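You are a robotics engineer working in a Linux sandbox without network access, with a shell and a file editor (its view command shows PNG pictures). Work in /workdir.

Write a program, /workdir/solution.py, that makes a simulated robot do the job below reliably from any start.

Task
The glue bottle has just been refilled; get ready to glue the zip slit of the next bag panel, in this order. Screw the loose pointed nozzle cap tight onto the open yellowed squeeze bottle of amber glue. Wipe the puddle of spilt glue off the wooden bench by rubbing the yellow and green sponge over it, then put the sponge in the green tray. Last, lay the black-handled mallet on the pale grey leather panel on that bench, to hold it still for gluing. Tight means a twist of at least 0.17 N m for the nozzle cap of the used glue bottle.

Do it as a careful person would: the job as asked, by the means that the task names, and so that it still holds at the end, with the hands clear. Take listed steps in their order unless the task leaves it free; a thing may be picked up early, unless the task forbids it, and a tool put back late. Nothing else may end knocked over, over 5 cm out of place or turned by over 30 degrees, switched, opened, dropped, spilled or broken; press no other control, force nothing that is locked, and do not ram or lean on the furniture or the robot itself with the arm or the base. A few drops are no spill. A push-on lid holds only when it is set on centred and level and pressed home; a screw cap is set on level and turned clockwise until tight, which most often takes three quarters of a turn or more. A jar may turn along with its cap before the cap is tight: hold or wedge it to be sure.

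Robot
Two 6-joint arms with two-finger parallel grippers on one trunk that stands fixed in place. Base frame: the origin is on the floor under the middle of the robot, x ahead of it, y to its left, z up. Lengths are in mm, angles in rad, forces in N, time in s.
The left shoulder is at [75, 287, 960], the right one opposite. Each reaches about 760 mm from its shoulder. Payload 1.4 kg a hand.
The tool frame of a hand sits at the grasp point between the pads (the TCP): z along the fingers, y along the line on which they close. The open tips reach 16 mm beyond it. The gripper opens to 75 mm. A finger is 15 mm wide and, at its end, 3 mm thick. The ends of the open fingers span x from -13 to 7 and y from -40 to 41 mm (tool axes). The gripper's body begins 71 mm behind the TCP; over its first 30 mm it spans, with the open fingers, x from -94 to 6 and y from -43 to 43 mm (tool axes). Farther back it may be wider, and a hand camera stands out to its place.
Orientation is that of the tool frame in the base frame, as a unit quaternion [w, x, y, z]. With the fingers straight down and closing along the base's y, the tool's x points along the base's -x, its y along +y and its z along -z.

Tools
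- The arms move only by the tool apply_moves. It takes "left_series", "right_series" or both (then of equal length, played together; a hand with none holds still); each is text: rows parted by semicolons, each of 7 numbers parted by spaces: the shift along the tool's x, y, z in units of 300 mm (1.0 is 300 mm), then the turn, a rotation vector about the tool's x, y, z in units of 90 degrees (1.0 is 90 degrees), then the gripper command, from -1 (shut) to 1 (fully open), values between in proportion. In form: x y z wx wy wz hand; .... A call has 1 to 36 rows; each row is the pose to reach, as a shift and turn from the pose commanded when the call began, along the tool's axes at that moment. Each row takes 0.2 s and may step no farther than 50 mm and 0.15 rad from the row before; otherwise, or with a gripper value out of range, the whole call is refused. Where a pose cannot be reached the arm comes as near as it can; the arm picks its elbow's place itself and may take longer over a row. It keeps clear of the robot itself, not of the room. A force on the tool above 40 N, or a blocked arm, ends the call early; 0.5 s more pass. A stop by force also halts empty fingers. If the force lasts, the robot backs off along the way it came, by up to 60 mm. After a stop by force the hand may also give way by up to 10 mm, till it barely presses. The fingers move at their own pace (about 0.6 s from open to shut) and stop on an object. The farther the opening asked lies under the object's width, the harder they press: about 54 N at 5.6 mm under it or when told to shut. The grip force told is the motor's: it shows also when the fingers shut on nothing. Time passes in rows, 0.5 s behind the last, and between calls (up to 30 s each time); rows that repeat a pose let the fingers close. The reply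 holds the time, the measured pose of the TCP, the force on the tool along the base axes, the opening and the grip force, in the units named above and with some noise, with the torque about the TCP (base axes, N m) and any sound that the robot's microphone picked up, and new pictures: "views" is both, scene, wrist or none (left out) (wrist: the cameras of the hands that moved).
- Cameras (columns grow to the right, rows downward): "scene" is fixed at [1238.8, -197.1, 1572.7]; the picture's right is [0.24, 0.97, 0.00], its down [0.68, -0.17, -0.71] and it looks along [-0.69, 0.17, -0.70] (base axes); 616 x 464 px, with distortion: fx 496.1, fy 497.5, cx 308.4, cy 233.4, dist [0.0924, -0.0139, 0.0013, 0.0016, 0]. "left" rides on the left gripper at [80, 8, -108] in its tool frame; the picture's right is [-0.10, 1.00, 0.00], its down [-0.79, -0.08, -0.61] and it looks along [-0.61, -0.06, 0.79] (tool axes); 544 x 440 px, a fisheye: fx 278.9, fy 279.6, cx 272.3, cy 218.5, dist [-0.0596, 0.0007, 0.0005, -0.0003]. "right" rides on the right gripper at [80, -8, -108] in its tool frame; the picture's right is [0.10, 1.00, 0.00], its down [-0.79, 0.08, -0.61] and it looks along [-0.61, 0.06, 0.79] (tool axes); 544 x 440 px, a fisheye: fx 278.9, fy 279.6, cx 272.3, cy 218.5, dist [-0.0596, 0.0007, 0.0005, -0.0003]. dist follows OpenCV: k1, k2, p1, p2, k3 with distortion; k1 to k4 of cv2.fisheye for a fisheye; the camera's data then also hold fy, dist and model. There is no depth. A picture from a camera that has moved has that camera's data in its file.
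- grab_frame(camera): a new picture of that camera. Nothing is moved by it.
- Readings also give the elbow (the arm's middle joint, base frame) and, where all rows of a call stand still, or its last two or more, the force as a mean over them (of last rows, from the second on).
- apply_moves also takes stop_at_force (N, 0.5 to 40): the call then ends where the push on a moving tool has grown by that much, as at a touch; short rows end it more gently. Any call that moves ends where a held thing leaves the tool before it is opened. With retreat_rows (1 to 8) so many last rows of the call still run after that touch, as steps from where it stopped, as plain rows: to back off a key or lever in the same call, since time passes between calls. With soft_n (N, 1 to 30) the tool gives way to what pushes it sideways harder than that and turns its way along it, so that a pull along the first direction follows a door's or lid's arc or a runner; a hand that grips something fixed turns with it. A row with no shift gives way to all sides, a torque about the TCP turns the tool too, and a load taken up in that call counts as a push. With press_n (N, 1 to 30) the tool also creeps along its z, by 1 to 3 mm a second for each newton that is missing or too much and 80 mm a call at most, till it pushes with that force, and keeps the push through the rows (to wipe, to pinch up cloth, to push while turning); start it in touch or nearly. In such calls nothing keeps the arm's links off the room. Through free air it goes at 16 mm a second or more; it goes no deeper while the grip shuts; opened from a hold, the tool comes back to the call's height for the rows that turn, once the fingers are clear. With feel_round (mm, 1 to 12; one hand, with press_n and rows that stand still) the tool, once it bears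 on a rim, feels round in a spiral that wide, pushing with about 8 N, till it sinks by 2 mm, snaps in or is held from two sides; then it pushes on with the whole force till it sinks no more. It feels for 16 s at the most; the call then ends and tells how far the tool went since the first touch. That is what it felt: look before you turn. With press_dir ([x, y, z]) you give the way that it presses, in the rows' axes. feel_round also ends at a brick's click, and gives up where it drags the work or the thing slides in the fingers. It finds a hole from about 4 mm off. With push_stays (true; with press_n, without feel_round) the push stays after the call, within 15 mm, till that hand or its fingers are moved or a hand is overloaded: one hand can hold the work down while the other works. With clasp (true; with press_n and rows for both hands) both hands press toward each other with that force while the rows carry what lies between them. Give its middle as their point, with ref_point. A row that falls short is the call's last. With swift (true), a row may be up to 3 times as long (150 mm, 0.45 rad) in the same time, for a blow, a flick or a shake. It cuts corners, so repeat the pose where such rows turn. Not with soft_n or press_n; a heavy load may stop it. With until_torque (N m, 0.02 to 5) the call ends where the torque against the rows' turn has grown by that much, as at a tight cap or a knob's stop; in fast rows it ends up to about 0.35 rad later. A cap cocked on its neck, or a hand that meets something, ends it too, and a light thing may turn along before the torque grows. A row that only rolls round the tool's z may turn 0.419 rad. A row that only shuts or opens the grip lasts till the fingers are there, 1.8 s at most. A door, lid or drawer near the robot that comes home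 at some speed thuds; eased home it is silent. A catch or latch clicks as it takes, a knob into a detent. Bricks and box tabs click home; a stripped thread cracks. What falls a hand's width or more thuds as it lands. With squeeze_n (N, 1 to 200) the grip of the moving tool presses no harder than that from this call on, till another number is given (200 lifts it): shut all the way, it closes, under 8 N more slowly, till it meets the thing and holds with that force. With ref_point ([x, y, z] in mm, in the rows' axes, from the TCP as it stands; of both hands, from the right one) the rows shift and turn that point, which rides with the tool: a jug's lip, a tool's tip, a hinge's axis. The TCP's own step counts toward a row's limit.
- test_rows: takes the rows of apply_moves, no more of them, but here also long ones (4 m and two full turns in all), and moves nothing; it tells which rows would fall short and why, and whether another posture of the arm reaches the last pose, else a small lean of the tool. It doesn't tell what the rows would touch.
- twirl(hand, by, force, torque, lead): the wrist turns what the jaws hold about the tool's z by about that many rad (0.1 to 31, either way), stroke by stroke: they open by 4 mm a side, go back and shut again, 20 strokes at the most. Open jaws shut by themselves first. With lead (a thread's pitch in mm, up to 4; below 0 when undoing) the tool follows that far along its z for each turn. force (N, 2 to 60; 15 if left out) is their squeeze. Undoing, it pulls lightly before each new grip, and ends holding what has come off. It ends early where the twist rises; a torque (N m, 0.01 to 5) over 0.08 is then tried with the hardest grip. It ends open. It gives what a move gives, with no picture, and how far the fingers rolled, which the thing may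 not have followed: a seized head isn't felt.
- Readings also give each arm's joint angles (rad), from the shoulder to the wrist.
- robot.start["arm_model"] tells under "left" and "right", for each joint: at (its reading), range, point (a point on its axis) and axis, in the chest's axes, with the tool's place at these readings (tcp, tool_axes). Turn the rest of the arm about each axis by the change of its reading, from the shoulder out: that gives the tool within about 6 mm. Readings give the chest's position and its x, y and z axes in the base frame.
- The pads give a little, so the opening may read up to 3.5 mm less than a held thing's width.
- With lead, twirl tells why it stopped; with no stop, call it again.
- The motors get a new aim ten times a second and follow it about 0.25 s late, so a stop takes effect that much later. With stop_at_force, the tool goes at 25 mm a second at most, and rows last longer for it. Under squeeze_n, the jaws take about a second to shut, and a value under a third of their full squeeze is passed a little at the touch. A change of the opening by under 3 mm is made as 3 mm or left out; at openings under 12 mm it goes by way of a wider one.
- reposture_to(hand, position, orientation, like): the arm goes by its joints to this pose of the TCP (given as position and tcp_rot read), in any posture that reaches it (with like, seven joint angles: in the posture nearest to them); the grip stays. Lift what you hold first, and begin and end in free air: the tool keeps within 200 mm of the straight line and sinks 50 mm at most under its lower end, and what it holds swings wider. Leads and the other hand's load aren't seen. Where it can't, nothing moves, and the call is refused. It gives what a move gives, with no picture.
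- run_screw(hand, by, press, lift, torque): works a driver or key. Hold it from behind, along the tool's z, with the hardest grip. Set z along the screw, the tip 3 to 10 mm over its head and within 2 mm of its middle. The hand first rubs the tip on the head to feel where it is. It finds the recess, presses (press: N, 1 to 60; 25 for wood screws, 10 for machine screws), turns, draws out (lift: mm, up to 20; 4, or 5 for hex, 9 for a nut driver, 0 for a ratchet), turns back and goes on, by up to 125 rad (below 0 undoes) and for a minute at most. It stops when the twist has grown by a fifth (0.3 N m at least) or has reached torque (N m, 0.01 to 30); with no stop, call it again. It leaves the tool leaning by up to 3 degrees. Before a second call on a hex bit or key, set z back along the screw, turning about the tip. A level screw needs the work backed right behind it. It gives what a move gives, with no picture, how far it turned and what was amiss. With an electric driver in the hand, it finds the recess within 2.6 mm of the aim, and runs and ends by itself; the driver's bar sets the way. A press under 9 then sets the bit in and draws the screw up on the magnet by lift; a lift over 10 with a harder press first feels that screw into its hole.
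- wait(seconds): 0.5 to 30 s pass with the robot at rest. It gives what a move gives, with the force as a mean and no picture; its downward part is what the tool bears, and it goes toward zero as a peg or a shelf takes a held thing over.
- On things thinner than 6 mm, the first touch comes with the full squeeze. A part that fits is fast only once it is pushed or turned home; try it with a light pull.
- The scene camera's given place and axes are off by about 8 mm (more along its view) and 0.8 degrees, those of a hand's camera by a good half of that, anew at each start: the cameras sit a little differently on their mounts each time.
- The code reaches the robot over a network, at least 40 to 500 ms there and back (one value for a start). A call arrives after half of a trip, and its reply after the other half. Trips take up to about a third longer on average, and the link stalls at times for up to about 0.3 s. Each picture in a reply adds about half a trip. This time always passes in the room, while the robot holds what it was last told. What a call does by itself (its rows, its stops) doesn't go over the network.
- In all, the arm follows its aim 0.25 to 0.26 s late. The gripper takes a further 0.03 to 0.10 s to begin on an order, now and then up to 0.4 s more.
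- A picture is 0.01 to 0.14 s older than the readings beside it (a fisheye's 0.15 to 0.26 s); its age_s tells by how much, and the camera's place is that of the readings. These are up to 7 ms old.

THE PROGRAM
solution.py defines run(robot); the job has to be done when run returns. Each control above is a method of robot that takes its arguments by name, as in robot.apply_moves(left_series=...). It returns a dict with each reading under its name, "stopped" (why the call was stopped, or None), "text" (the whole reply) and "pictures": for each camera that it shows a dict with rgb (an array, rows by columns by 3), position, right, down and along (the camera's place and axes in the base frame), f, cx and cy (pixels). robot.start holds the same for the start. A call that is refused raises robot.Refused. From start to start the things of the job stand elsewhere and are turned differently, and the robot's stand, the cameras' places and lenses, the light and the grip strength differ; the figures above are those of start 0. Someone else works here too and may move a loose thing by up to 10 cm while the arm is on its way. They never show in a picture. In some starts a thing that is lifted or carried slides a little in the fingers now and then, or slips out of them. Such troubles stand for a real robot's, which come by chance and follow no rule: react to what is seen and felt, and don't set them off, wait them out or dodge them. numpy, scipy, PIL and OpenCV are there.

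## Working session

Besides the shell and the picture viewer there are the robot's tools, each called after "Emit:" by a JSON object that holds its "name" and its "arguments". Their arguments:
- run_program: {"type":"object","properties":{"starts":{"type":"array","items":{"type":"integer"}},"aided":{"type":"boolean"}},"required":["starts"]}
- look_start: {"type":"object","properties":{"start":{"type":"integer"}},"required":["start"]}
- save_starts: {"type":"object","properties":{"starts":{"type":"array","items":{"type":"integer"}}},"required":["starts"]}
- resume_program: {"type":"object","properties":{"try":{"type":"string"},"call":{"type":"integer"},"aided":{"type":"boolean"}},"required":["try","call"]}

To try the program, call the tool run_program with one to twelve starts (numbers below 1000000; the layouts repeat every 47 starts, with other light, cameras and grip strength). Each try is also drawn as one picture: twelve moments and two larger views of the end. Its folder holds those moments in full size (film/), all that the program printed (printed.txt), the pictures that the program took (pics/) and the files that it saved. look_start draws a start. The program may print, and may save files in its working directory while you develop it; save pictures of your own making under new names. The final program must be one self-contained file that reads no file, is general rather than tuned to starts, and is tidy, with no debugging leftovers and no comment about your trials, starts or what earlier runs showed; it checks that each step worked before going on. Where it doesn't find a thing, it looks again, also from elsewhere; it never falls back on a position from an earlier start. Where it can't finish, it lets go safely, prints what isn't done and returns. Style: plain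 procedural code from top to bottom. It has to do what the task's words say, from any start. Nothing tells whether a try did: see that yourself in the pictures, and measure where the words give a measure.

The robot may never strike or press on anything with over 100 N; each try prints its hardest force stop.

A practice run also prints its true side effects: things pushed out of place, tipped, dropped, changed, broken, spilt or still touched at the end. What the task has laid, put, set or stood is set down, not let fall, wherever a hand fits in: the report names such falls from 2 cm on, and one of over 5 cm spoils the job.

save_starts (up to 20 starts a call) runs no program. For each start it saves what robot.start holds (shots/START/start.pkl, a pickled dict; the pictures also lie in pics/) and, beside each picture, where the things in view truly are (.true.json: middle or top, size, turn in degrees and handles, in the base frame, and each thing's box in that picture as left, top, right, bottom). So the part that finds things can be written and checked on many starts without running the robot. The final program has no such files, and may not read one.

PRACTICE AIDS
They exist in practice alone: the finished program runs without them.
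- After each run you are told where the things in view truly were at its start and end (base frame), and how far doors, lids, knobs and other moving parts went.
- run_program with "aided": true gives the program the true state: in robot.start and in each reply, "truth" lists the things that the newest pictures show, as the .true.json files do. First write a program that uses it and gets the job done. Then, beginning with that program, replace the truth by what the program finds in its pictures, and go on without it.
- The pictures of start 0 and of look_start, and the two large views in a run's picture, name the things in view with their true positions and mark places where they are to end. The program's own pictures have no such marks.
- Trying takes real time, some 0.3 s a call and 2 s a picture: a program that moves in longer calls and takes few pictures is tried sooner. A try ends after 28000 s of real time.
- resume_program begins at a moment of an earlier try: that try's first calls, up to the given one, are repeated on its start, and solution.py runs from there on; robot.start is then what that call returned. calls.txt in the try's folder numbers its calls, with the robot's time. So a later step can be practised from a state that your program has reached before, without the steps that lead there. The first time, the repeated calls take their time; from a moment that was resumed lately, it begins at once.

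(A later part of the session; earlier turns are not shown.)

```bash
cd /workdir; cat src/d_look.py src/e_find.py
```

```text
# ---------------------------------------------------------------- looking

# Where each hand looks over the bench from, as x, y, yaw and lean in degrees. It rests at the last place.
LOOKOUTS = {"left": [(400, 80, -25, 12), (500, 220, 10, 28), (380, 380, 0, 10)],
            "right": [(400, -100, 25, 12), (520, -220, -10, 30), (400, -440, -5, 12)]}


def go_to_lookout(arm, index=-1):
    x, y, yaw, lean = LOOKOUTS[arm.name][index]
    travel(arm, at([x, y], 235), hand_axes(np.radians(yaw), np.radians(lean)))


def view_of(reply, name):
    """The view from a reply's picture, with both arms' postures at that moment."""
    view = make_view(reply["pictures"][name], name)
    view.bodies = {arm.name: (read_joints(arm), own_balls(arm)) for arm in world.arms.values()}
    return view


def snap(arm):
    """A picture from the hand's camera, posed by the arm's readings."""
    view = view_of(world.robot.grab_frame(camera=arm.name), arm.name)
    view.q = read_joints(arm)
    view.p, view.R = camera_pose(arm, *tool_pose(arm))
    return view


def learn_bias(arm, view):
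    """Change the joints' bias, as little as will do, so that the readings agree with a located view."""
    shift = read_pose(arm)[0] - chain(arm, read_joints(arm))[0]

    def gaps(x):
        p, R = chain(arm, view.q + arm.bias + x / 200)[:2]
        return np.r_[pose_gap(view.p, view.R, *camera_pose(arm, p + shift, R)), 0.08 * x]

    arm.bias = arm.bias + least_squares(gaps, np.zeros(6)).x / 200


def look(arm):
    """A located picture from the hand's camera; it also brings the arm's bias up to date."""
    view = snap(arm)
    if locate(view):
        learn_bias(arm, view)
    return sort_pixels(view)


def look_from_scene():
    view = view_of(world.robot.grab_frame(camera="scene"), "scene")
    view.p, view.R, view.located = world.scene.p, world.scene.R, True
    return sort_pixels(view)


def fingertip(red, guess):
    """The pixel of the dark fingertip that points up the picture near a guess; None unless it shows as a clean wedge."""
    u0, v0 = int(guess[0]) - 40, int(guess[1]) - 30
    patch = cv2.resize(red[v0:v0 + 76, u0:u0 + 81], None, fx=4, fy=4, interpolation=cv2.INTER_CUBIC)
    dark = patch < np.mean(np.percentile(patch, [5, 80]))
    n, labels, stats, _ = cv2.connectedComponentsWithStats(dark.astype(np.uint8))
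    if n < 2:
        return None
    rows, columns = np.nonzero(labels == 1 + stats[1:, cv2.CC_STAT_AREA].argmax())
    depth = rows - rows.min()
    middle, widths = columns[depth < 12].mean(), np.bincount(depth, minlength=64)[8:64] - np.arange(8, 64)
    if rows.min() < 8 or widths.min() < -3 or widths.max() > 25 or (np.abs(columns - middle) > depth + 12)[depth < 64].any():
        return None
    return np.array([u0 + (middle + 0.5) / 4 - 0.5, v0 + rows.min() / 4 - 0.5])


def find_camera_mount(arm, views):
    """Place the hand's camera on the tool by where it sees its own open fingertips.

    Only the fingers are dark in all of its views. If other dark things still cling to them, the hand swings for more views.
    """
    def tips_from(lens_p):
        return to_pixels(views[0], (OPEN_TIPS - lens_p) @ arm.lens_R)

    p, R = tool_pose(arm)
    for swing in (-0.3, 0.3, -0.6, 0.6, -0.9, 0):
        red = np.max([view.rgb[..., 0] for view in views], 0).astype(np.float32)
        tips = [fingertip(red, guess) for guess in tips_from(arm.lens_p)]
        if all(tip is not None for tip in tips):
            arm.lens_p = least_squares(lambda lens_p: (tips_from(lens_p) - tips).ravel(), arm.lens_p).x
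            return
        travel(arm, p, about_up(swing) @ R)
        views = views + [snap(arm)]
    raise Trouble(f"the {arm.name} camera does not show its fingertips")


def adjust_survey(views):
    """Refine the poses of all survey pictures and the arms' biases together, then redraw the map."""
    grains = [grain_of(view) for view in views]
    links = []
    for i, j in itertools.combinations(range(len(views)), 2):
        here, there = match_grain(*grains[i], *grains[j], 4, 24)
        if len(here) > 5:
            links.append((i, j, rays_to(views[i], here), rays_to(views[j], there)))
    arms = list(world.arms.values())

    def gaps(x):
        x = x.reshape(-1, 6)
        poses = [nudged(view.p, view.R, d) for view, d in zip(views, x)]
        scale = np.mean([(view.p[2] - BENCH) / (p[2] - BENCH) for view, (p, _) in zip(views, poses)])
        out = [scale * (on_bench(a, *poses[i]) - on_bench(b, *poses[j])).ravel() for i, j, a, b in links]
        out = [np.sign(e) * np.sqrt(np.log1p((e / 0.5) ** 2)) for e in out] + [0.1 * x[0]]
        for arm, bias in zip(arms, x[-2:]):
            out.append(bias / 8)
            out += [1.5 * pose_gap(*pose, *camera_pose(arm, *chain(arm, view.q + bias / 200)[:2]))
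                    for view, pose in zip(views, poses) if view.name == arm.name]
        return np.concatenate(out)

    start = np.r_[np.zeros(6 * len(views)), 200 * arms[0].bias, 200 * arms[1].bias]
    x = least_squares(gaps, start, ftol=1e-5, max_nfev=25).x.reshape(-1, 6)
    for arm, bias in zip(arms, x[-2:]):
        arm.bias = bias / 200
    world.weight = np.zeros_like(world.weight)
    for view, d in zip(views, x):
        view.p, view.R = nudged(view.p, view.R, d)
        add_to_map(view)


def survey():
    """Look over the bench with all three cameras, map its grain and calibrate both arms."""
    start = world.robot.start
    note(start)
    world.arms = {name: make_arm(name, start) for name in ("left", "right")}
    world.scene = view_of(start, "scene")
    world.grain, world.weight = grain_of(world.scene)
    waiting = []
    for arm in world.arms.values():
        views = []
        for index in range(3):
            go_to_lookout(arm, index)
            views.append(snap(arm))
        find_camera_mount(arm, views + [make_view(start["pictures"][arm.name], arm.name)])
        waiting += views
    done = [world.scene]
    for widely in (False, True, False, True):
        for view in [view for view in waiting if not view.located]:
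            arm = world.arms[view.name]
            view.p, view.R = camera_pose(arm, *chain(arm, view.q + arm.bias)[:2])
            if locate(view) or (widely and locate(view, True)):
                learn_bias(arm, view)
                add_to_map(view)
                done.append(view)
    if {view.name for view in done} != {"scene", "left", "right"}:
        raise Trouble("the hand cameras could not be located over the bench")
    adjust_survey(done)
    return [sort_pixels(view) for view in done]


# ---------------------------------------------------------------- finding the things

# Outlines of the turned things, as (height, long radius, short radius).
BOTTLE = np.array([(0, 27, 23.3), (5.5, 31.8, 27.6), (84.5, 32, 28.1), (89.5, 28.5, 24.8), (101, 15.3, 14.5),
                   (102.5, 12.5, 12.5), (118, 11.8, 11.8)])
CAP = np.array([(0, 15.8, 15.8), (15, 15.5, 15.5), (15.5, 6, 6), (23, 5.5, 5.5), (67, 2, 2)], float)
MALLET_HEAD = np.array([(0, 10.5, 10.5), (1.5, 13.3, 13.3), (5, 15, 15), (80, 15, 15), (83.5, 13.3, 13.3), (85, 10.5, 10.5)])
MALLET_GRIP = np.array([(0, 8, 8), (35, 11.3, 11.3), (70, 11.8, 11.8), (130, 9.5, 9.5), (134, 7, 7)])


def contour(view, shape, foot, frame):
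    """Points on the silhouette of a turned thing, their pixels, and the normals there."""
    def radii(heights):
        return (np.interp(heights, shape[:, 0], shape[:, k], 1e-3, 1e-3) for k in (1, 2))

    heights, angle = np.union1d(shape[:, 0], np.arange(0, shape[-1, 0], 2.0)), np.arange(0, 2 * np.pi, 0.04)
    a, b = radii(heights)
    X = np.stack([np.outer(a, np.cos(angle)), np.outer(b, np.sin(angle)), np.outer(heights, angle ** 0)], -1)
    X, tangent = X.reshape(-1, 3), (np.roll(X, -1, 1) - np.roll(X, 1, 1)).reshape(-1, 3)
    for steps in (np.array([0.7, 2]), np.arange(3, 130, 2.0)):
        on_ray = X[:, None] + unit(X - (view.p - foot) @ frame)[:, None] * np.r_[steps, -steps][:, None]
        a, b = radii(on_ray[..., 2])
        keep = np.hypot(on_ray[..., 0] / a, on_ray[..., 1] / b).min(1) > 0.999
        X, tangent = X[keep], tangent[keep]
    X, tangent = X @ frame.T + foot, tangent @ frame.T
    uv = project(view, X)
    normal = unit((project(view, X + tangent) - project(view, X - tangent))[:, ::-1] * [1, -1])
    first = np.unique(np.round(uv / 2).astype(int), axis=0, return_index=True)[1]
    return X[first], uv[first], normal[first]


def edge_table(view, uv, normal, offsets):
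    """How clearly the colour changes across each of these points, at each offset along its normal."""
    if not hasattr(view, "colour"):
        log = np.log(view.rgb.astype(np.float32) + 12)
        view.colour = cv2.GaussianBlur(np.dstack([log[..., 1], 2 * (log[..., 0] - log[..., 1]),
                                                  2 * (log[..., 1] - log[..., 2])]), (0, 0), 0.7)
    spots = uv[:, None] + normal[:, None] * offsets[:, None]
    across, along = normal[:, None], normal[:, None, ::-1] * [1, -1]
    change = sum(sample(view.colour, spots + across + s * along) - sample(view.colour, spots - across + s * along)
                 for s in (-1, 0, 1)) / 3
    strength = np.linalg.norm(change, axis=-1)
    return strength / (0.06 + cv2.dilate(strength.astype(np.float32), np.ones((1, 25), np.uint8)))


def unhidden(view, uv):
    return sample(view.free, uv) > 0.9


def fit_round(views, shape, foot, reach, frame=np.eye(3), ways=np.eye(3)[:2]):
    """Shift a round thing along these ways till its silhouettes lie on edges. Gives its foot and the fit, 0 to 1."""
    foot, offsets = np.array(foot, float), np.arange(-30, 30.01, 0.25)
    for span in (reach, min(reach, 2.0)):
        steps = np.linspace(-span, span, 33 if len(ways) < 3 else 17)
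        shifts = np.array(list(itertools.product(steps, repeat=len(ways)))) @ ways
        total, count = 0, 0
        for view in views:
            X, uv, normal = contour(view, shape, foot, frame)
            keep = unhidden(view, uv)
            X, uv, normal = X[keep], uv[keep], normal[keep]
            if len(X):
                rate = np.stack([((project(view, X + e) - uv) * normal).sum(1) for e in np.eye(3)])
                index = np.clip(np.round((shifts @ rate - offsets[0]) / 0.25), 0, len(offsets) - 1).astype(int)
                total = total + edge_table(view, uv, normal, offsets)[np.arange(len(X)), index].sum(1)
                count += len(X)
        if count < 20:
            return foot, 0.0
        foot = foot + shifts[total.argmax()]
    return foot, total.max() / count


# How it looks from above: (colour, height, blocks that show it, width of the band round them that does not).
LOOKS = {"bottle": [("amber", height, [(0, 0, 30, 30, 30, 0)], 14) for height in (3, 25, 50, 75)],
         "cap": [("pale", 15, [(0, 0, 15, 15, 15, 0)], 14), ("other", 8, [(0, 0, 17, 17, 17, 0)], 14),
                 ("other", 36, [(0, 0, 3, 3, 3, 0)], 0)],
         "sponge": [("green", 28, BLOCKS["sponge"], 12)],
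         "tray": [("green", 24, BLOCKS["tray"], 14)],
         "panel": [("pale", 4, BLOCKS["panel"], 14)],
         "mallet": [("solid", 15, BLOCKS["mallet"], 12), ("dark", 13, BLOCKS["mallet"][2:], 10)]}
SYMMETRY = {"bottle": 0, "cap": 0, "sponge": np.pi, "tray": np.pi / 2, "panel": np.pi, "mallet": 2 * np.pi}


def sort_pixels(view):
    """Class the view's pixels by colour, and note which of them the robot does not hide."""
    red, yellow, light = view.red, view.yellow, view.light
    kinds = {"green": red < -0.35, "dark": (light < -0.9) & (red > -0.35), "glue": (red > 0.11) & (yellow > 0.28),
             "pale": (yellow < -0.12) & (red > -0.35) & (light > -0.7),
             "amber": (light + yellow.clip(None, 0) < -0.16) & (light > -1.25) & (red > -0.12) & (yellow < 0.25),
             "other": (np.abs(red) > 0.09) | (np.abs(yellow) > 0.11) | (light < -0.45), "any": np.isfinite(light),
             "foam": (red > -0.25) & (yellow > 0.1)}
    kinds["solid"] = kinds["other"] & ~(kinds["pale"] & (light > -0.5))
    view.kinds = {kind: 2 * mask.astype(np.float32) - 1 for kind, mask in kinds.items()}
    rows, columns = np.indices(red.shape)
    view.free = (np.hypot(columns - view.cx, rows - view.cy) < (view.fx * 0.97 if view.fisheye else 1e4)).astype(np.float32)
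    for arm in world.arms.values():
        q, hand = view.bodies[arm.name]
        balls = body_balls(arm, q + arm.bias, hand)
        X = (balls[:, :3] - view.p) @ view.R
        for uv, radius, far, ahead in zip(to_pixels(view, X), balls[:, 3], np.linalg.norm(X, axis=1), X[:, 2]):
            if far > radius + 30 and ahead > 0:
                cv2.circle(view.free, (int(uv[0]), int(uv[1])), int(view.fx * (radius + 3) / far + 3), 0, -1)
    return view


def votes(views, kind, xy, height):
    """How far the views agree, -1 to 1, that these places at that height show that colour; 0 where none sees."""
    X = at(xy, height).astype(np.float32)
    total, weights = 0, 0.03
    for view in views:
        uv = project(view, X)
        pixel = ((X - view.p.astype(np.float32)) ** 2).sum(-1) / (view.fx * float(view.p[2] - BENCH - height))
        weight = sample(view.free, uv) / (1 + (pixel / 2) ** 2)
        total, weights = total + weight * sample(view.kinds[kind], uv), weights + weight
    return total / weights


def lattice(middle, half, cell):
    x, y = (np.arange(-(h // cell), h // cell + 1) * cell for h in np.broadcast_to(half, 2))
    return (np.stack(np.meshgrid(x, y, indexing="ij"), -1) + middle).astype(np.float32)


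def stencil(xy, blocks, band):
    """Weights that sum to 1 in size: above 0 on the blocks, below 0 in the band round them."""
    d = outside(xy, blocks).min(-1)
    inner, outer = np.clip(0.5 - d / 2, 0, 1), np.clip(0.5 + d / 2, 0, 1) * (d < band) * (band > 0)
    return ((inner / inner.sum() - outer / (outer.sum() + 1e-6)) / (2 if band else 1)).astype(np.float32)


def judged(name, views, xy, yaw):
    """A thing supposed at a place, with how much of it the views see and how well they bear it out."""
    size = max(np.hypot(abs(b[0]) + b[2], b[3]) for b in BLOCKS[name]) + 16
    own = lattice(0, size, 2.0)
    score, seen = 0, 0
    for kind, height, blocks, band in LOOKS[name]:
        weights = stencil(own, blocks, band) / len(LOOKS[name])
        spots = xy + spin(own[weights != 0], yaw)
        score += votes(views, kind, spots, height) @ weights[weights != 0]
        seen += votes(views, "any", spots, height) @ np.abs(weights[weights != 0])
    return SimpleNamespace(name=name, xy=np.array(xy, float), yaw=yaw, base=0.0, fit=1.0, seen=seen,
                           score=score / (0.3 + 0.7 * seen))


def candidates(name, views, middle, half, count):
    """The places and turns at which the views look most like the thing, best first."""
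    size = max(np.hypot(abs(b[0]) + b[2], b[3]) for b in BLOCKS[name]) + 16
    cell = 2.0 if size < 70 else 4.0
    xy, own = lattice(middle, half + size, cell), lattice(0, size, cell)
    layers = [votes(views, kind, xy, height) for kind, height, _, _ in LOOKS[name]]
    yaws = np.arange(0, SYMMETRY[name] + 1e-3, 14 / size)
    scores = np.array([sum(cv2.filter2D(layer, -1, stencil(spin(own, -yaw), *look[2:]), borderType=cv2.BORDER_CONSTANT)
                           for layer, look in zip(layers, LOOKS[name])) for yaw in yaws])
    best = np.where((np.abs(xy - middle) <= half).all(-1), scores.max(0), -np.inf)
    found = []
    for _ in range(count):
        i, j = np.unravel_index(best.argmax(), best.shape)
        found.append(judged(name, views, xy[i, j], yaws[scores[:, i, j].argmax()]))
        best[np.linalg.norm(xy - xy[i, j], axis=-1) < 30] = -np.inf
    return found


def fit_flat(thing, views):
    """Refine the place and turn of a low thing till its outline lies on the edges of its colours."""
    own = lattice(0, 150, 2.0).reshape(-1, 2)
    parts = []
    for kind, height, blocks, band in LOOKS[thing.name]:
        layer = cv2.GaussianBlur(votes(views, kind, lattice(thing.xy, 170, 1.0), height), (0, 0), 1.2)
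        d = outside(own, blocks).min(-1)
        parts.append((layer, own[np.abs(d) < 6], -np.tanh(d[np.abs(d) < 6])))

    def misfit(x):
        return -sum((sample(layer, (spin(xy, thing.yaw + x[2] / 60) + x[:2] + 170)[:, ::-1]) * sign).mean()
                    for layer, xy, sign in parts)

    x = minimize(misfit, np.zeros(3), method="Nelder-Mead",
                 options=dict(initial_simplex=np.vstack([np.zeros(3), 3 * np.eye(3)]), xatol=0.1, fatol=1e-3)).x
    thing.xy, thing.yaw = thing.xy + x[:2], thing.yaw + x[2] / 60


def nearest_views(views, xy):
    """The three views that show a place most finely; those in which it is hidden come last."""
    def coarseness(view):
        shown = unhidden(view, project(view, [at(xy, height) for height in (0, 40, 80)])).mean()
        return np.linalg.norm(view.p - at(xy, 0)) / view.fx / (shown + 0.01)

    return sorted(views, key=coarseness)[:3]


def fit_upright(thing, views, doubt=20):
    """Refine the place of the cap or the bottle, and the oval bottle's turn, by their silhouettes."""
    views = nearest_views(views, thing.xy)
    shape, foot, oval = (CAP if thing.name == "cap" else BOTTLE), at(thing.xy, thing.base), 0.0
    for reach, turns in ((doubt, [0]), (min(doubt, 6), (0, 60, 120)), (2.5, (0, -30, 30, -15, 15))):
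        yaws = oval + np.radians(turns if thing.name == "bottle" else [0])
        fits = [(*fit_round(views, shape, foot, reach, about_up(yaw)), yaw) for yaw in yaws]
        foot, thing.fit, oval = max(fits, key=lambda fit: fit[1])
    thing.xy = foot[:2]


def fit_mallet(thing, views, doubt=30):
    """Refine the mallet's place by the silhouettes of its head and its grip."""
    views = nearest_views(views, thing.xy)
    for shifts in (lattice(0, [doubt, doubt / 2], 14.0).reshape(-1, 2), np.zeros((1, 2))):
        along, across, up = about_up(thing.yaw).T
        ways = np.array([along, across])
        ends = at(thing.xy, thing.base + 15) + (shifts - [109, 42.5]) @ ways
        heads = [fit_round(views, MALLET_HEAD, end, 8, np.c_[up, along, across], ways) for end in ends]
        end, head_fit = max(heads, key=lambda fit: fit[1])
        head = end + 42.5 * across
        grip, grip_fit = fit_round(views, MALLET_GRIP, head + 99 * along - 3.5 * up, 16, np.c_[across, up, along], ways[1:])
        thing.yaw += np.arctan2((grip - head) @ across, 166)
        thing.xy, thing.fit = head[:2] + 109 * heading(thing.yaw), (2 * head_fit + grip_fit) / 3


# ---------------------------------------------------------------- keeping track of the things

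LEAST = {"bottle": 0.25, "cap": 0.6, "sponge": 0.55, "tray": 0.5, "panel": 0.62, "mallet": 0.3}   # score of a find
FITS = {"bottle": fit_upright, "cap": fit_upright, "mallet": fit_mallet}      # of the things known by their silhouettes
TRAY_FLOOR, PANEL_TOP = 3.0, 3.0
CAP_FOOT = 106.0                   # height of the screwed-on cap's lower edge
WHOLE_BENCH = np.array([600, -50]), np.array([330, 600])      # its middle and half its size


def find(name, views, middle, half):
    """The thing as the views show it within half of a place, or None."""
    found = [thing for thing in candidates(name, views, middle, half, 3 if name in FITS else 1) if thing.score > LEAST[name]]
    for thing in found:
        FITS.get(name, fit_flat)(thing, views)
    return max((thing for thing in found if thing.fit > 0.55), key=lambda thing: thing.score + thing.fit, default=None)


def beyond(name, xy):
    """How far these places lie outside a flat thing, below 0 if they lie over it."""
    return outside(spin(xy - known(name).xy, -known(name).yaw), BLOCKS[name])[..., 0]


def in_place(thing, views):
    """The thing judged where it was last seen, and whether the views show it there."""
    same = judged(thing.name, views, thing.xy, thing.yaw)
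    if thing.name not in FITS:
        return same, same.score > LEAST[thing.name]
    FITS[thing.name](same, views, 3)
    return same, same.fit > 0.55 and same.score > LEAST[thing.name] - 0.15


def move_to(thing, new):
    """Give a thing a new place. Tells the change in mm."""
    twist = wrapped(new.yaw - thing.yaw, SYMMETRY[thing.name] or 2 * np.pi)
    change = np.linalg.norm(new.xy - thing.xy) + 60 * abs(twist)
    thing.xy, thing.yaw = new.xy, thing.yaw + twist
    if thing.name == "bottle" and capped():
        world.things["cap"].xy = new.xy
    return change


def refind(name, views):
    """Bring a thing's place up to date. Tells the change in mm."""
    thing = known(name)
    same, there = in_place(thing, views)
    new = find(name, views, thing.xy, 130)
    if there and (not new or new.score + 2 * new.fit < same.score + 2 * same.fit + 0.1):
        new = same
    if not new:
        raise Trouble(f"the {name} is not where it was")
    return move_to(thing, new)


def capped():
    return "cap" in world.things and world.things["cap"].base > 50


def cap_on_bottle(views):
    """Whether a view that has the bottle's neck in plain sight shows the cap's outline there."""
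    foot = at(known("bottle").xy, CAP_FOOT + 3)
    return any(fit_round([view], CAP, foot, 8, ways=np.eye(3))[1] > 0.58 for view in views
               if unhidden(view, contour(view, CAP, foot, np.eye(3))[1]).mean() > 0.7)


def check_on(names, views):
    """Find these things again, and any other that has plainly been moved. Tells the largest change in mm."""
    changes = [0.0] + [refind(name, views) for name in names]
    for thing in world.things.values():
        if thing.name not in names and (thing.name != "cap" or not capped()):
            same, there = in_place(thing, views)
            new = None if there or same.seen < 0.6 else find(thing.name, views, thing.xy, 130)
            if new and new.seen > 0.6 and new.score + new.fit > same.score + same.fit + 0.3:
                changes.append(move_to(thing, new))
    return max(changes)


def glue_shown(views, xy):
    """The views' votes for glue at these places, without what the amber bottle hides."""
    views = copy.deepcopy(views)
    for view in views:
        for height in range(10, 110, 10):
            X = at(world.things["bottle"].xy, height)
            radius = view.fx * 38 / np.linalg.norm(X - view.p)
            cv2.circle(view.free, tuple(int(c) for c in project(view, X)), int(radius), 0, -1)
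    return votes(views, "glue", xy, 0)


def find_puddle(views):
    """Places 2 mm apart that cover the largest patch of glue on the bench, or None."""
    xy = lattice(*WHOLE_BENCH, 2.0)
    mask = cv2.morphologyEx((glue_shown(views, xy) > 0.2).astype(np.uint8), cv2.MORPH_OPEN, np.ones((3, 3), np.uint8))
    count, labels, stats, _ = cv2.connectedComponentsWithStats(cv2.morphologyEx(mask, cv2.MORPH_CLOSE, np.ones((7, 7), np.uint8)))
    if count < 2 or stats[1:, cv2.CC_STAT_AREA].max() < 300:
        return None
    return xy[labels == 1 + stats[1:, cv2.CC_STAT_AREA].argmax()]


def take_stock(views):
    """Search the whole bench for everything."""
    world.things.pop("cap", None)
    for name in BLOCKS:
        thing = find(name, views, *WHOLE_BENCH)
        if thing:
            world.things[name] = thing
            if name in ("sponge", "mallet") and "panel" in world.things and beyond("panel", thing.xy) < 40:
                thing.base = PANEL_TOP
    if (world.screwed or "cap" not in world.things) and cap_on_bottle(views):
        world.things["cap"] = SimpleNamespace(name="cap", xy=known("bottle").xy, yaw=0.0, base=CAP_FOOT)
    if world.puddle is None:
        world.puddle = world.glue = find_puddle(views)


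def look_round():
    """Look over the whole bench again from all lookouts."""
    views = []
    for arm in world.arms.values():
        for index in range(3):
            go_to_lookout(arm, index)
            views.append(look(arm))
    take_stock([view for view in views if view.located] + [look_from_scene()])


def known(name):
    if name not in world.things:
        raise Trouble(f"the {name} has not been found")
    return world.things[name]
```

```bash
cd /workdir; cat src/f_plan.py
```

```text
# ---------------------------------------------------------------- choosing grasps and places

TURNING_LEANS = (-22, -11, 0, 12, 24, 32, 40)      # of the hand that screws the cap down, in degrees
WORK_WIDTH = 1160                  # of the stretch of bench before the robot on which things may be slid


def make_place(xy, yaw=0.0, base=0.0, cost=0.0):
    return SimpleNamespace(xy=np.array(xy, float), yaw=yaw, base=base, cost=cost)


def make_grasp(name, spot, R, width, floor, cost=0.0):
    """A tool pose in a thing's own frame: pads round the spot, opened to width, tips that far over its foot."""
    tips = np.array([(x, y, 16) for x in (-13, 7) for y in (-width / 2, width / 2)]) @ R.T
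    along = (spot[2] - floor + tips[:, 2].min() + 3 * R[2, 0]) / R[2, 2]
    return SimpleNamespace(name=name, p=spot - R @ [-3, 0, along], R=R, width=width, cost=cost)


def tilted(yaw, lean, roll=0):
    """Hand axes from degrees: leaning along the hand's body, and rolled sideways about that line."""
    return turn(np.radians(roll) * np.r_[heading(np.radians(yaw)), 0]) @ hand_axes(np.radians(yaw), np.radians(lean))


def raised(p, R, height):
    """A pose raised by height. A leaning hand also draws back as it rises, which keeps it within reach."""
    return p + height * UP - max(0, height - 20) * R[:, 2] * [1, 1, 0] * (R[2, 2] > -0.95), R


def pose_for(grasp, place, height=0.0):
    """The tool's pose with the grasped thing at a place, or raised over it."""
    Z = about_up(place.yaw)
    return raised(at(place.xy, place.base) + Z @ grasp.p, Z @ grasp.R, height)


def facing(grasp, xy, yaw, base=0.0, cost=0.0):
    """The place for a held thing at which the hand's body points toward yaw."""
    return make_place(xy, yaw - direction(-grasp.R[:, 0]), base, cost)


def cheapest(options, extra_cost):
    """The option with the least sum of its own cost and a further one that takes time to work out, and that sum."""
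    best, least = None, np.inf
    for option in sorted(options, key=lambda option: option.cost):
        if option.cost >= least:
            break
        cost = option.cost + extra_cost(option)
        if cost < least:
            best, least = option, cost
    return best, least


def tightness(gap):
    """What a small clearance costs."""
    return max(0.0, 22 - gap) / 5 if gap > 5 else np.inf


def descent_cost(arm, grasp, place, load, onto):
    """What the narrowest gap on the way down to a place costs, and an arm that is stretched nearly straight there."""
    q = joints_for(arm, *pose_for(grasp, place, 20))
    if q is None:
        return np.inf
    poses = [pose_for(grasp, place, height) for height in (70, 45, 20, 0)]
    gap = room(arm, poses, hand_balls(arm, grasp.width, load), (grasp.name, "bench", onto))
    return tightness(gap) + 8 * max(0.0, 0.7 - q[2])


def pick_cost(arm, grasp, place):
    """What it costs to take a thing at a place; a grasp that was tried in vain costs more."""
    failures = sum(old.name == grasp.name and np.allclose(old.R, grasp.R, atol=0.05) for old in world.tried)
    return 2 * failures + descent_cost(arm, grasp, place, None, "panel" if place.base else None)


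def put_cost(arm, grasp, place, onto):
    return descent_cost(arm, grasp, place, grasp, onto)


def cap_grasps(arm, leans):
    toward = np.degrees(bearing(arm, known("cap").xy))
    return [make_grasp("cap", np.array([0, 0, 10]), tilted(toward + skew, lean), 46, 2, abs(skew) / 40)
            for skew in sorted(range(-105, 106, 15), key=abs) for lean in leans]


def turning_grasp(lean):
    """A grasp on the screwed-on cap, high enough that the fingertips do not wedge on the bottle's shoulder."""
    return make_grasp("cap", np.array([0, 0, 10]), tilted(0, lean), 46, 5.5 - abs(lean) / 20)


def twin_bodies(arm, q, hand, press=0.0):
    """The arm's balls where they truly are, and where the robot's own collision check has them by its commands."""
    return body_balls(arm, q, hand), body_balls(arm, q + give(arm, q, -press * UP) - arm.bias, hand)


def bodies_round_cap(arm, lean):
    """The yaws at which the hand could turn the cap, clockwise, each with the arm's bodies or None if out of reach."""
    grasp, hand, bottle = turning_grasp(lean), hand_balls(arm, 40), known("bottle")
    bodies = []
    for yaw in bearing(arm, bottle.xy) + np.radians(np.arange(100, -130, -7.5)):
        low, high = (joints_for(arm, *pose_for(grasp, make_place(bottle.xy, yaw, CAP_FOOT), h)) for h in (0, 34))
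        bodies.append((yaw, None if low is None or high is None else twin_bodies(arm, low, hand, 5)))
    return bodies


def best_stroke(bodies_by_lean, others):
    """The cost, the hand's lean, the first yaw and the sweep of the best clockwise stroke beside the other arm."""
    strokes = [(np.inf, 0, 0.0, 0.0)]
    for lean, bodies in bodies_by_lean.items():
        gaps = [min(gap_between(ours, theirs[theirs[:, 4] == 0]) for ours, theirs in zip(twin, others))
                if twin and gap_between(twin[0], others[0]) > 5 else -np.inf for _, twin in bodies]
        for i, j in itertools.combinations(range(len(bodies)), 2):
            sweep = bodies[i][0] - bodies[j][0]
            if sweep > 0.3:
                cost = abs(lean) / 12 + 2 / sweep + max(0, 14 - min(gaps[i:j + 1])) / 3
                strokes.append((cost, lean, bodies[i][0], sweep))
    return min(strokes)


def best_hold(left, right):
    """A grasp round the bottle's body, from the side, that leaves the other hand room to turn the cap."""
    bottle = known("bottle")
    bodies = {lean: bodies_round_cap(right, lean) for lean in TURNING_LEANS}
    toward = np.degrees(bearing(left, bottle.xy))
    grasps = [SimpleNamespace(name="bottle", p=[0, 0, 80] - R @ [0, 0, 15], R=R, width=75, cost=abs(skew) / 40)
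              for skew in range(-40, 41, 10) for R in [tilted(toward + skew, 78)]]

    def extra_cost(grasp):
        cost = pick_cost(left, grasp, bottle)
        if cost < np.inf:
            q = joints_for(left, *pose_for(grasp, bottle))
            cost += best_stroke(bodies, twin_bodies(left, q, hand_balls(left, 62)))[0]
        return cost

    return cheapest(grasps, extra_cost)[0]


def sponge_grasps(rolls):
    return [make_grasp("sponge", np.array([0, 0, 20]), tilted(yaw, lean, roll), 75, 10 - abs(roll) / 4,
                       abs(lean - 24) / 12 + abs(roll) / 10)
            for yaw, lean, roll in itertools.product((0, 180), (12, 20, 28, 36, 44), rolls)]


def wiping_room(arm, grasp, places, heights):
    return room(arm, [pose_for(grasp, place, height) for place in places for height in heights],
                hand_balls(arm, 40, grasp), ("bench",))


def wiping_starts(arm, grasp, yaw):
    """Places for the sponge that together cover the glue, as far as there is room, and the share of it that they cover."""
    glue = spin(world.glue[::len(world.glue) // 300 + 1], -yaw)
    spots = lattice(glue.mean(0), np.ptp(glue, axis=0) / 2 + 40, 5.0).reshape(-1, 2)
    depth = -outside(glue - spots[:, None], BLOCKS["sponge"])[..., 0]
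    outer = np.linalg.norm(glue - glue.mean(0), axis=1) ** 4 + 20 ** 4        # the strokes cross the inner glue anyway
    gains = np.tanh(depth.clip(0) / 7) * outer / outer.sum()                  # the sponge soaks up less near its rim
    share, places = 0.0, []
    while gains.sum(1).max() > 0.025:
        best = gains.sum(1).argmax()
        place = facing(grasp, spin(spots[best], yaw), yaw)
        if all(wiping_room(arm, grasp, [place], [height]) > 6 for height in (0, 35, 70)):
            places.append(place)
            share += gains[best].sum()
            gains = (gains - gains[best]).clip(0)
        gains[best] = 0
    return places, share


def best_wipe(arm, grasp):
    """The starting places that cover most of the glue, those nearest the bottle first, and the share that they cover."""
    best, most = [], 0.0
    for skew in (0, -20, 20, -40, 40, -60, 60):
        places, share = wiping_starts(arm, grasp, bearing(arm, world.glue.mean(0)) + np.radians(skew))
        if share > most + 0.01:
            best, most = places, share
        if most > 0.95:
            break
    return sorted(best, key=lambda place: np.linalg.norm(place.xy - known("bottle").xy)), most


def stroke_from(arm, grasp, start):
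    """The other end of a rubbing stroke: over the middle of the puddle, where there is room."""
    ends = [make_place(start.xy + length * heading(angle), start.yaw)
            for length in (70, 50, 30, 15) for angle in np.radians(np.arange(0, 360, 20))]
    for end in ends:
        end.cost = (np.linalg.norm(end.xy - world.puddle.mean(0)) - 2 * np.linalg.norm(end.xy - start.xy)) / 15
    return cheapest(ends, lambda end: tightness(wiping_room(arm, grasp, [make_place((start.xy + end.xy) / 2, end.yaw), end], [0])))[0]


def best_spot_in_tray(arm, grasp):
    tray = known("tray")
    spots = [facing(grasp, tray.xy, bearing(arm, tray.xy) + np.radians(skew), TRAY_FLOOR, abs(skew) / 30)
             for skew in range(-90, 91, 15)]
    return cheapest(spots, lambda spot: put_cost(arm, grasp, spot, "tray"))


def shaft_grasps(spots, leans, leeway):
    """Grasps along the mallet that keep the fingers off its head and the camera off its handle.

    Each leeway mm from its centre of mass costs 1.
    """
    grasps, mallet = [], SimpleNamespace(name="mallet", xy=np.zeros(2), yaw=0.0, base=-BENCH)
    for s, yaw, lean, roll in itertools.product(spots, (0, 180), leans, (0, -14, 14)):
        grasp = make_grasp("mallet", np.array([s, 0, 14.5]), tilted(yaw, lean, roll), 44 - abs(roll) / 2, 3,
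                           lean / 30 + abs(roll) / 6 + abs(s + 52) / leeway)
        balls = bare_hand(-1, 44).copy()
        balls[:, :3] = balls[:, :3] @ grasp.R.T + grasp.p
        off_head = (np.hypot(balls[:, 0] + 109, balls[:, 2] - 15.5) - balls[:, 3]).min() - 15.5
        if off_head > 1.5 and gap_to(balls[balls[:, 4] == 0], mallet) > 7:
            grasps.append(grasp)
    return grasps


def head_grasps(leans, cost):
    """Grasps round the nearer half of the mallet's head."""
    return [make_grasp("mallet", np.array([-109, -24 * side, 15.5]), tilted(90 * side, lean, roll), 54 - abs(roll) / 2, 3,
                       cost + lean / 30 + abs(roll) / 8)
            for side, lean, roll in itertools.product((-1, 1), leans, (0, -14, 14))]


def mallet_lifts():
    return shaft_grasps((-35, -52, -60), (12, 20, 28, 35, 41, 46), 12) + head_grasps((16, 25, 33, 40, 46), 3)


def mallet_slides():
    """Ways to slide the mallet: held anywhere along it or by its head, or with shut fingers hooked over the head."""
    grasps = shaft_grasps((-63, -45, 10, 50, 95), (12, 26, 38, 47), 80) + head_grasps((16, 28, 39, 48), 1)
    for side, yaw, lean in itertools.product((-22, 22), (0, -25, 25, -45, 45), (46, 52, 58)):
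        R = tilted(yaw, lean)
        grasps.append(SimpleNamespace(name="mallet", p=[-92, side, 24] - R @ [7, 0, 16], R=R, width=0,
                                      cost=3 + lean / 30 + abs(yaw) / 30))
    return grasps


def overhang(mallet):
    """How far the ends of the mallet's head or the middle of its grip lie outside the panel."""
    return beyond("panel", mallet.xy + spin([(-109, -40), (-109, 40), (50, 0)], mallet.yaw)).max()


def rests_on_panel():
    """Places for the mallet on the panel: best along it, with head and handle on it, on the near side of its slit."""
    panel = known("panel")
    near = heading(wrapped(panel.yaw + np.pi / 2, np.pi) + np.pi)
    rests = []
    for skew, along, shift, flip in itertools.product(range(-32, 33, 8), (10, 20, 30, 40), range(-20, 41, 10), (0, np.pi)):
        yaw = panel.yaw + flip + np.radians(skew)
        rest = make_place(panel.xy + along * heading(yaw) + shift * near, yaw, PANEL_TOP)
        rest.cost = abs(skew) / 16 + abs(shift - 10) / 20 + abs(along - 30) / 30 + max(0, overhang(rest) + 16) / 4
        rests.append(rest)
    return [rest for rest in rests if overhang(rest) < 20]


def best_rest(arm, grasp, rests):
    return cheapest(rests, lambda rest: put_cost(arm, grasp, rest, "panel"))


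def footprint(name, place):
    corners = [(x + u * length, y + v * width) for x, y, length, width, _, _ in BLOCKS[name] for u in (-1, 1) for v in (-1, 1)]
    return place.xy + spin(corners, place.yaw)


def best_slide(arm, lifts, slides):
    """Search a grid of places for the least sliding, with new grasps if need be, after which a lift can take the thing.

    Gives the first slide's grasp and the places along its way, or None.
    """
    thing = world.things.pop(lifts[0].name)
    hands = [hand_balls(arm, grasp.width, grasp) for grasp in slides]
    turns = (-1, 0, 1) if SYMMETRY[thing.name] else [0]
    moves = [(move, np.linalg.norm(move)) for move in itertools.product((-1, 0, 1), (-1, 0, 1), turns) if any(move)]
    front = MAP_X[np.argmax((world.weight > 0).mean(1) > 0.25)] + 10
    side = max(WORK_WIDTH / 2, np.abs(footprint(thing.name, thing)[:, 1]).max() + 10)

    @functools.cache
    def place_at(cell):
        place = make_place(thing.xy + 40 * np.array(cell[:2]), thing.yaw + np.radians(20) * cell[2])
        x, y = footprint(thing.name, place).T
        return place if cell == (0, 0, 0) or (x.min() > front and np.abs(y).max() < side and max(map(abs, cell[:2])) < 5) else None

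    LOOSE, LIFTED = -1, -2
    queue = [(grasp.cost + pick_cost(arm, grasp, thing), k, (0, 0, 0), ()) for k, grasp in enumerate(slides)]
    heapq.heapify(queue)
    done, found = {(LOOSE, (0, 0, 0))}, None
    while queue and queue[0][0] < np.inf and len(done) < 150000 and not found:
        cost, hold, cell, way = heapq.heappop(queue)
        if (hold, cell) in done or not place_at(cell):
            continue
        done.add((hold, cell))
        place, way = place_at(cell), way + ((hold, cell),)
        if hold == LIFTED:
            first = itertools.takewhile(lambda state: state[0] != LOOSE, way)
            found = slides[way[0][0]], [place_at(cell) for _, cell in first]
            nexts = []
        elif hold == LOOSE:
            lift = cheapest(lifts, lambda grasp: pick_cost(arm, grasp, place))[1] - lifts[0].cost
            nexts = [(1.5 * lift, LIFTED, cell)] + [(5 + grasp.cost, k, cell) for k, grasp in enumerate(slides)]
        else:
            grasp = slides[hold]
            gap = room(arm, [pose_for(grasp, place)], hands[hold], (thing.name, "bench"))
            if gap < 8:
                continue
            back = -unit(spin(grasp.R[:, 2], place.yaw))
            nexts = [(tightness(gap) / 2, LOOSE, cell)]
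            nexts += [(far + tightness(gap) / 4, hold, tuple(a + b for a, b in zip(cell, move))) for move, far in moves
                      if grasp.width or (not move[2] and back @ move[:2] > 0.75 * far)]
        for more, *state in nexts:
            if tuple(state) not in done:
                heapq.heappush(queue, (cost + more, *state, way))
    world.things[thing.name] = thing
    return found
```

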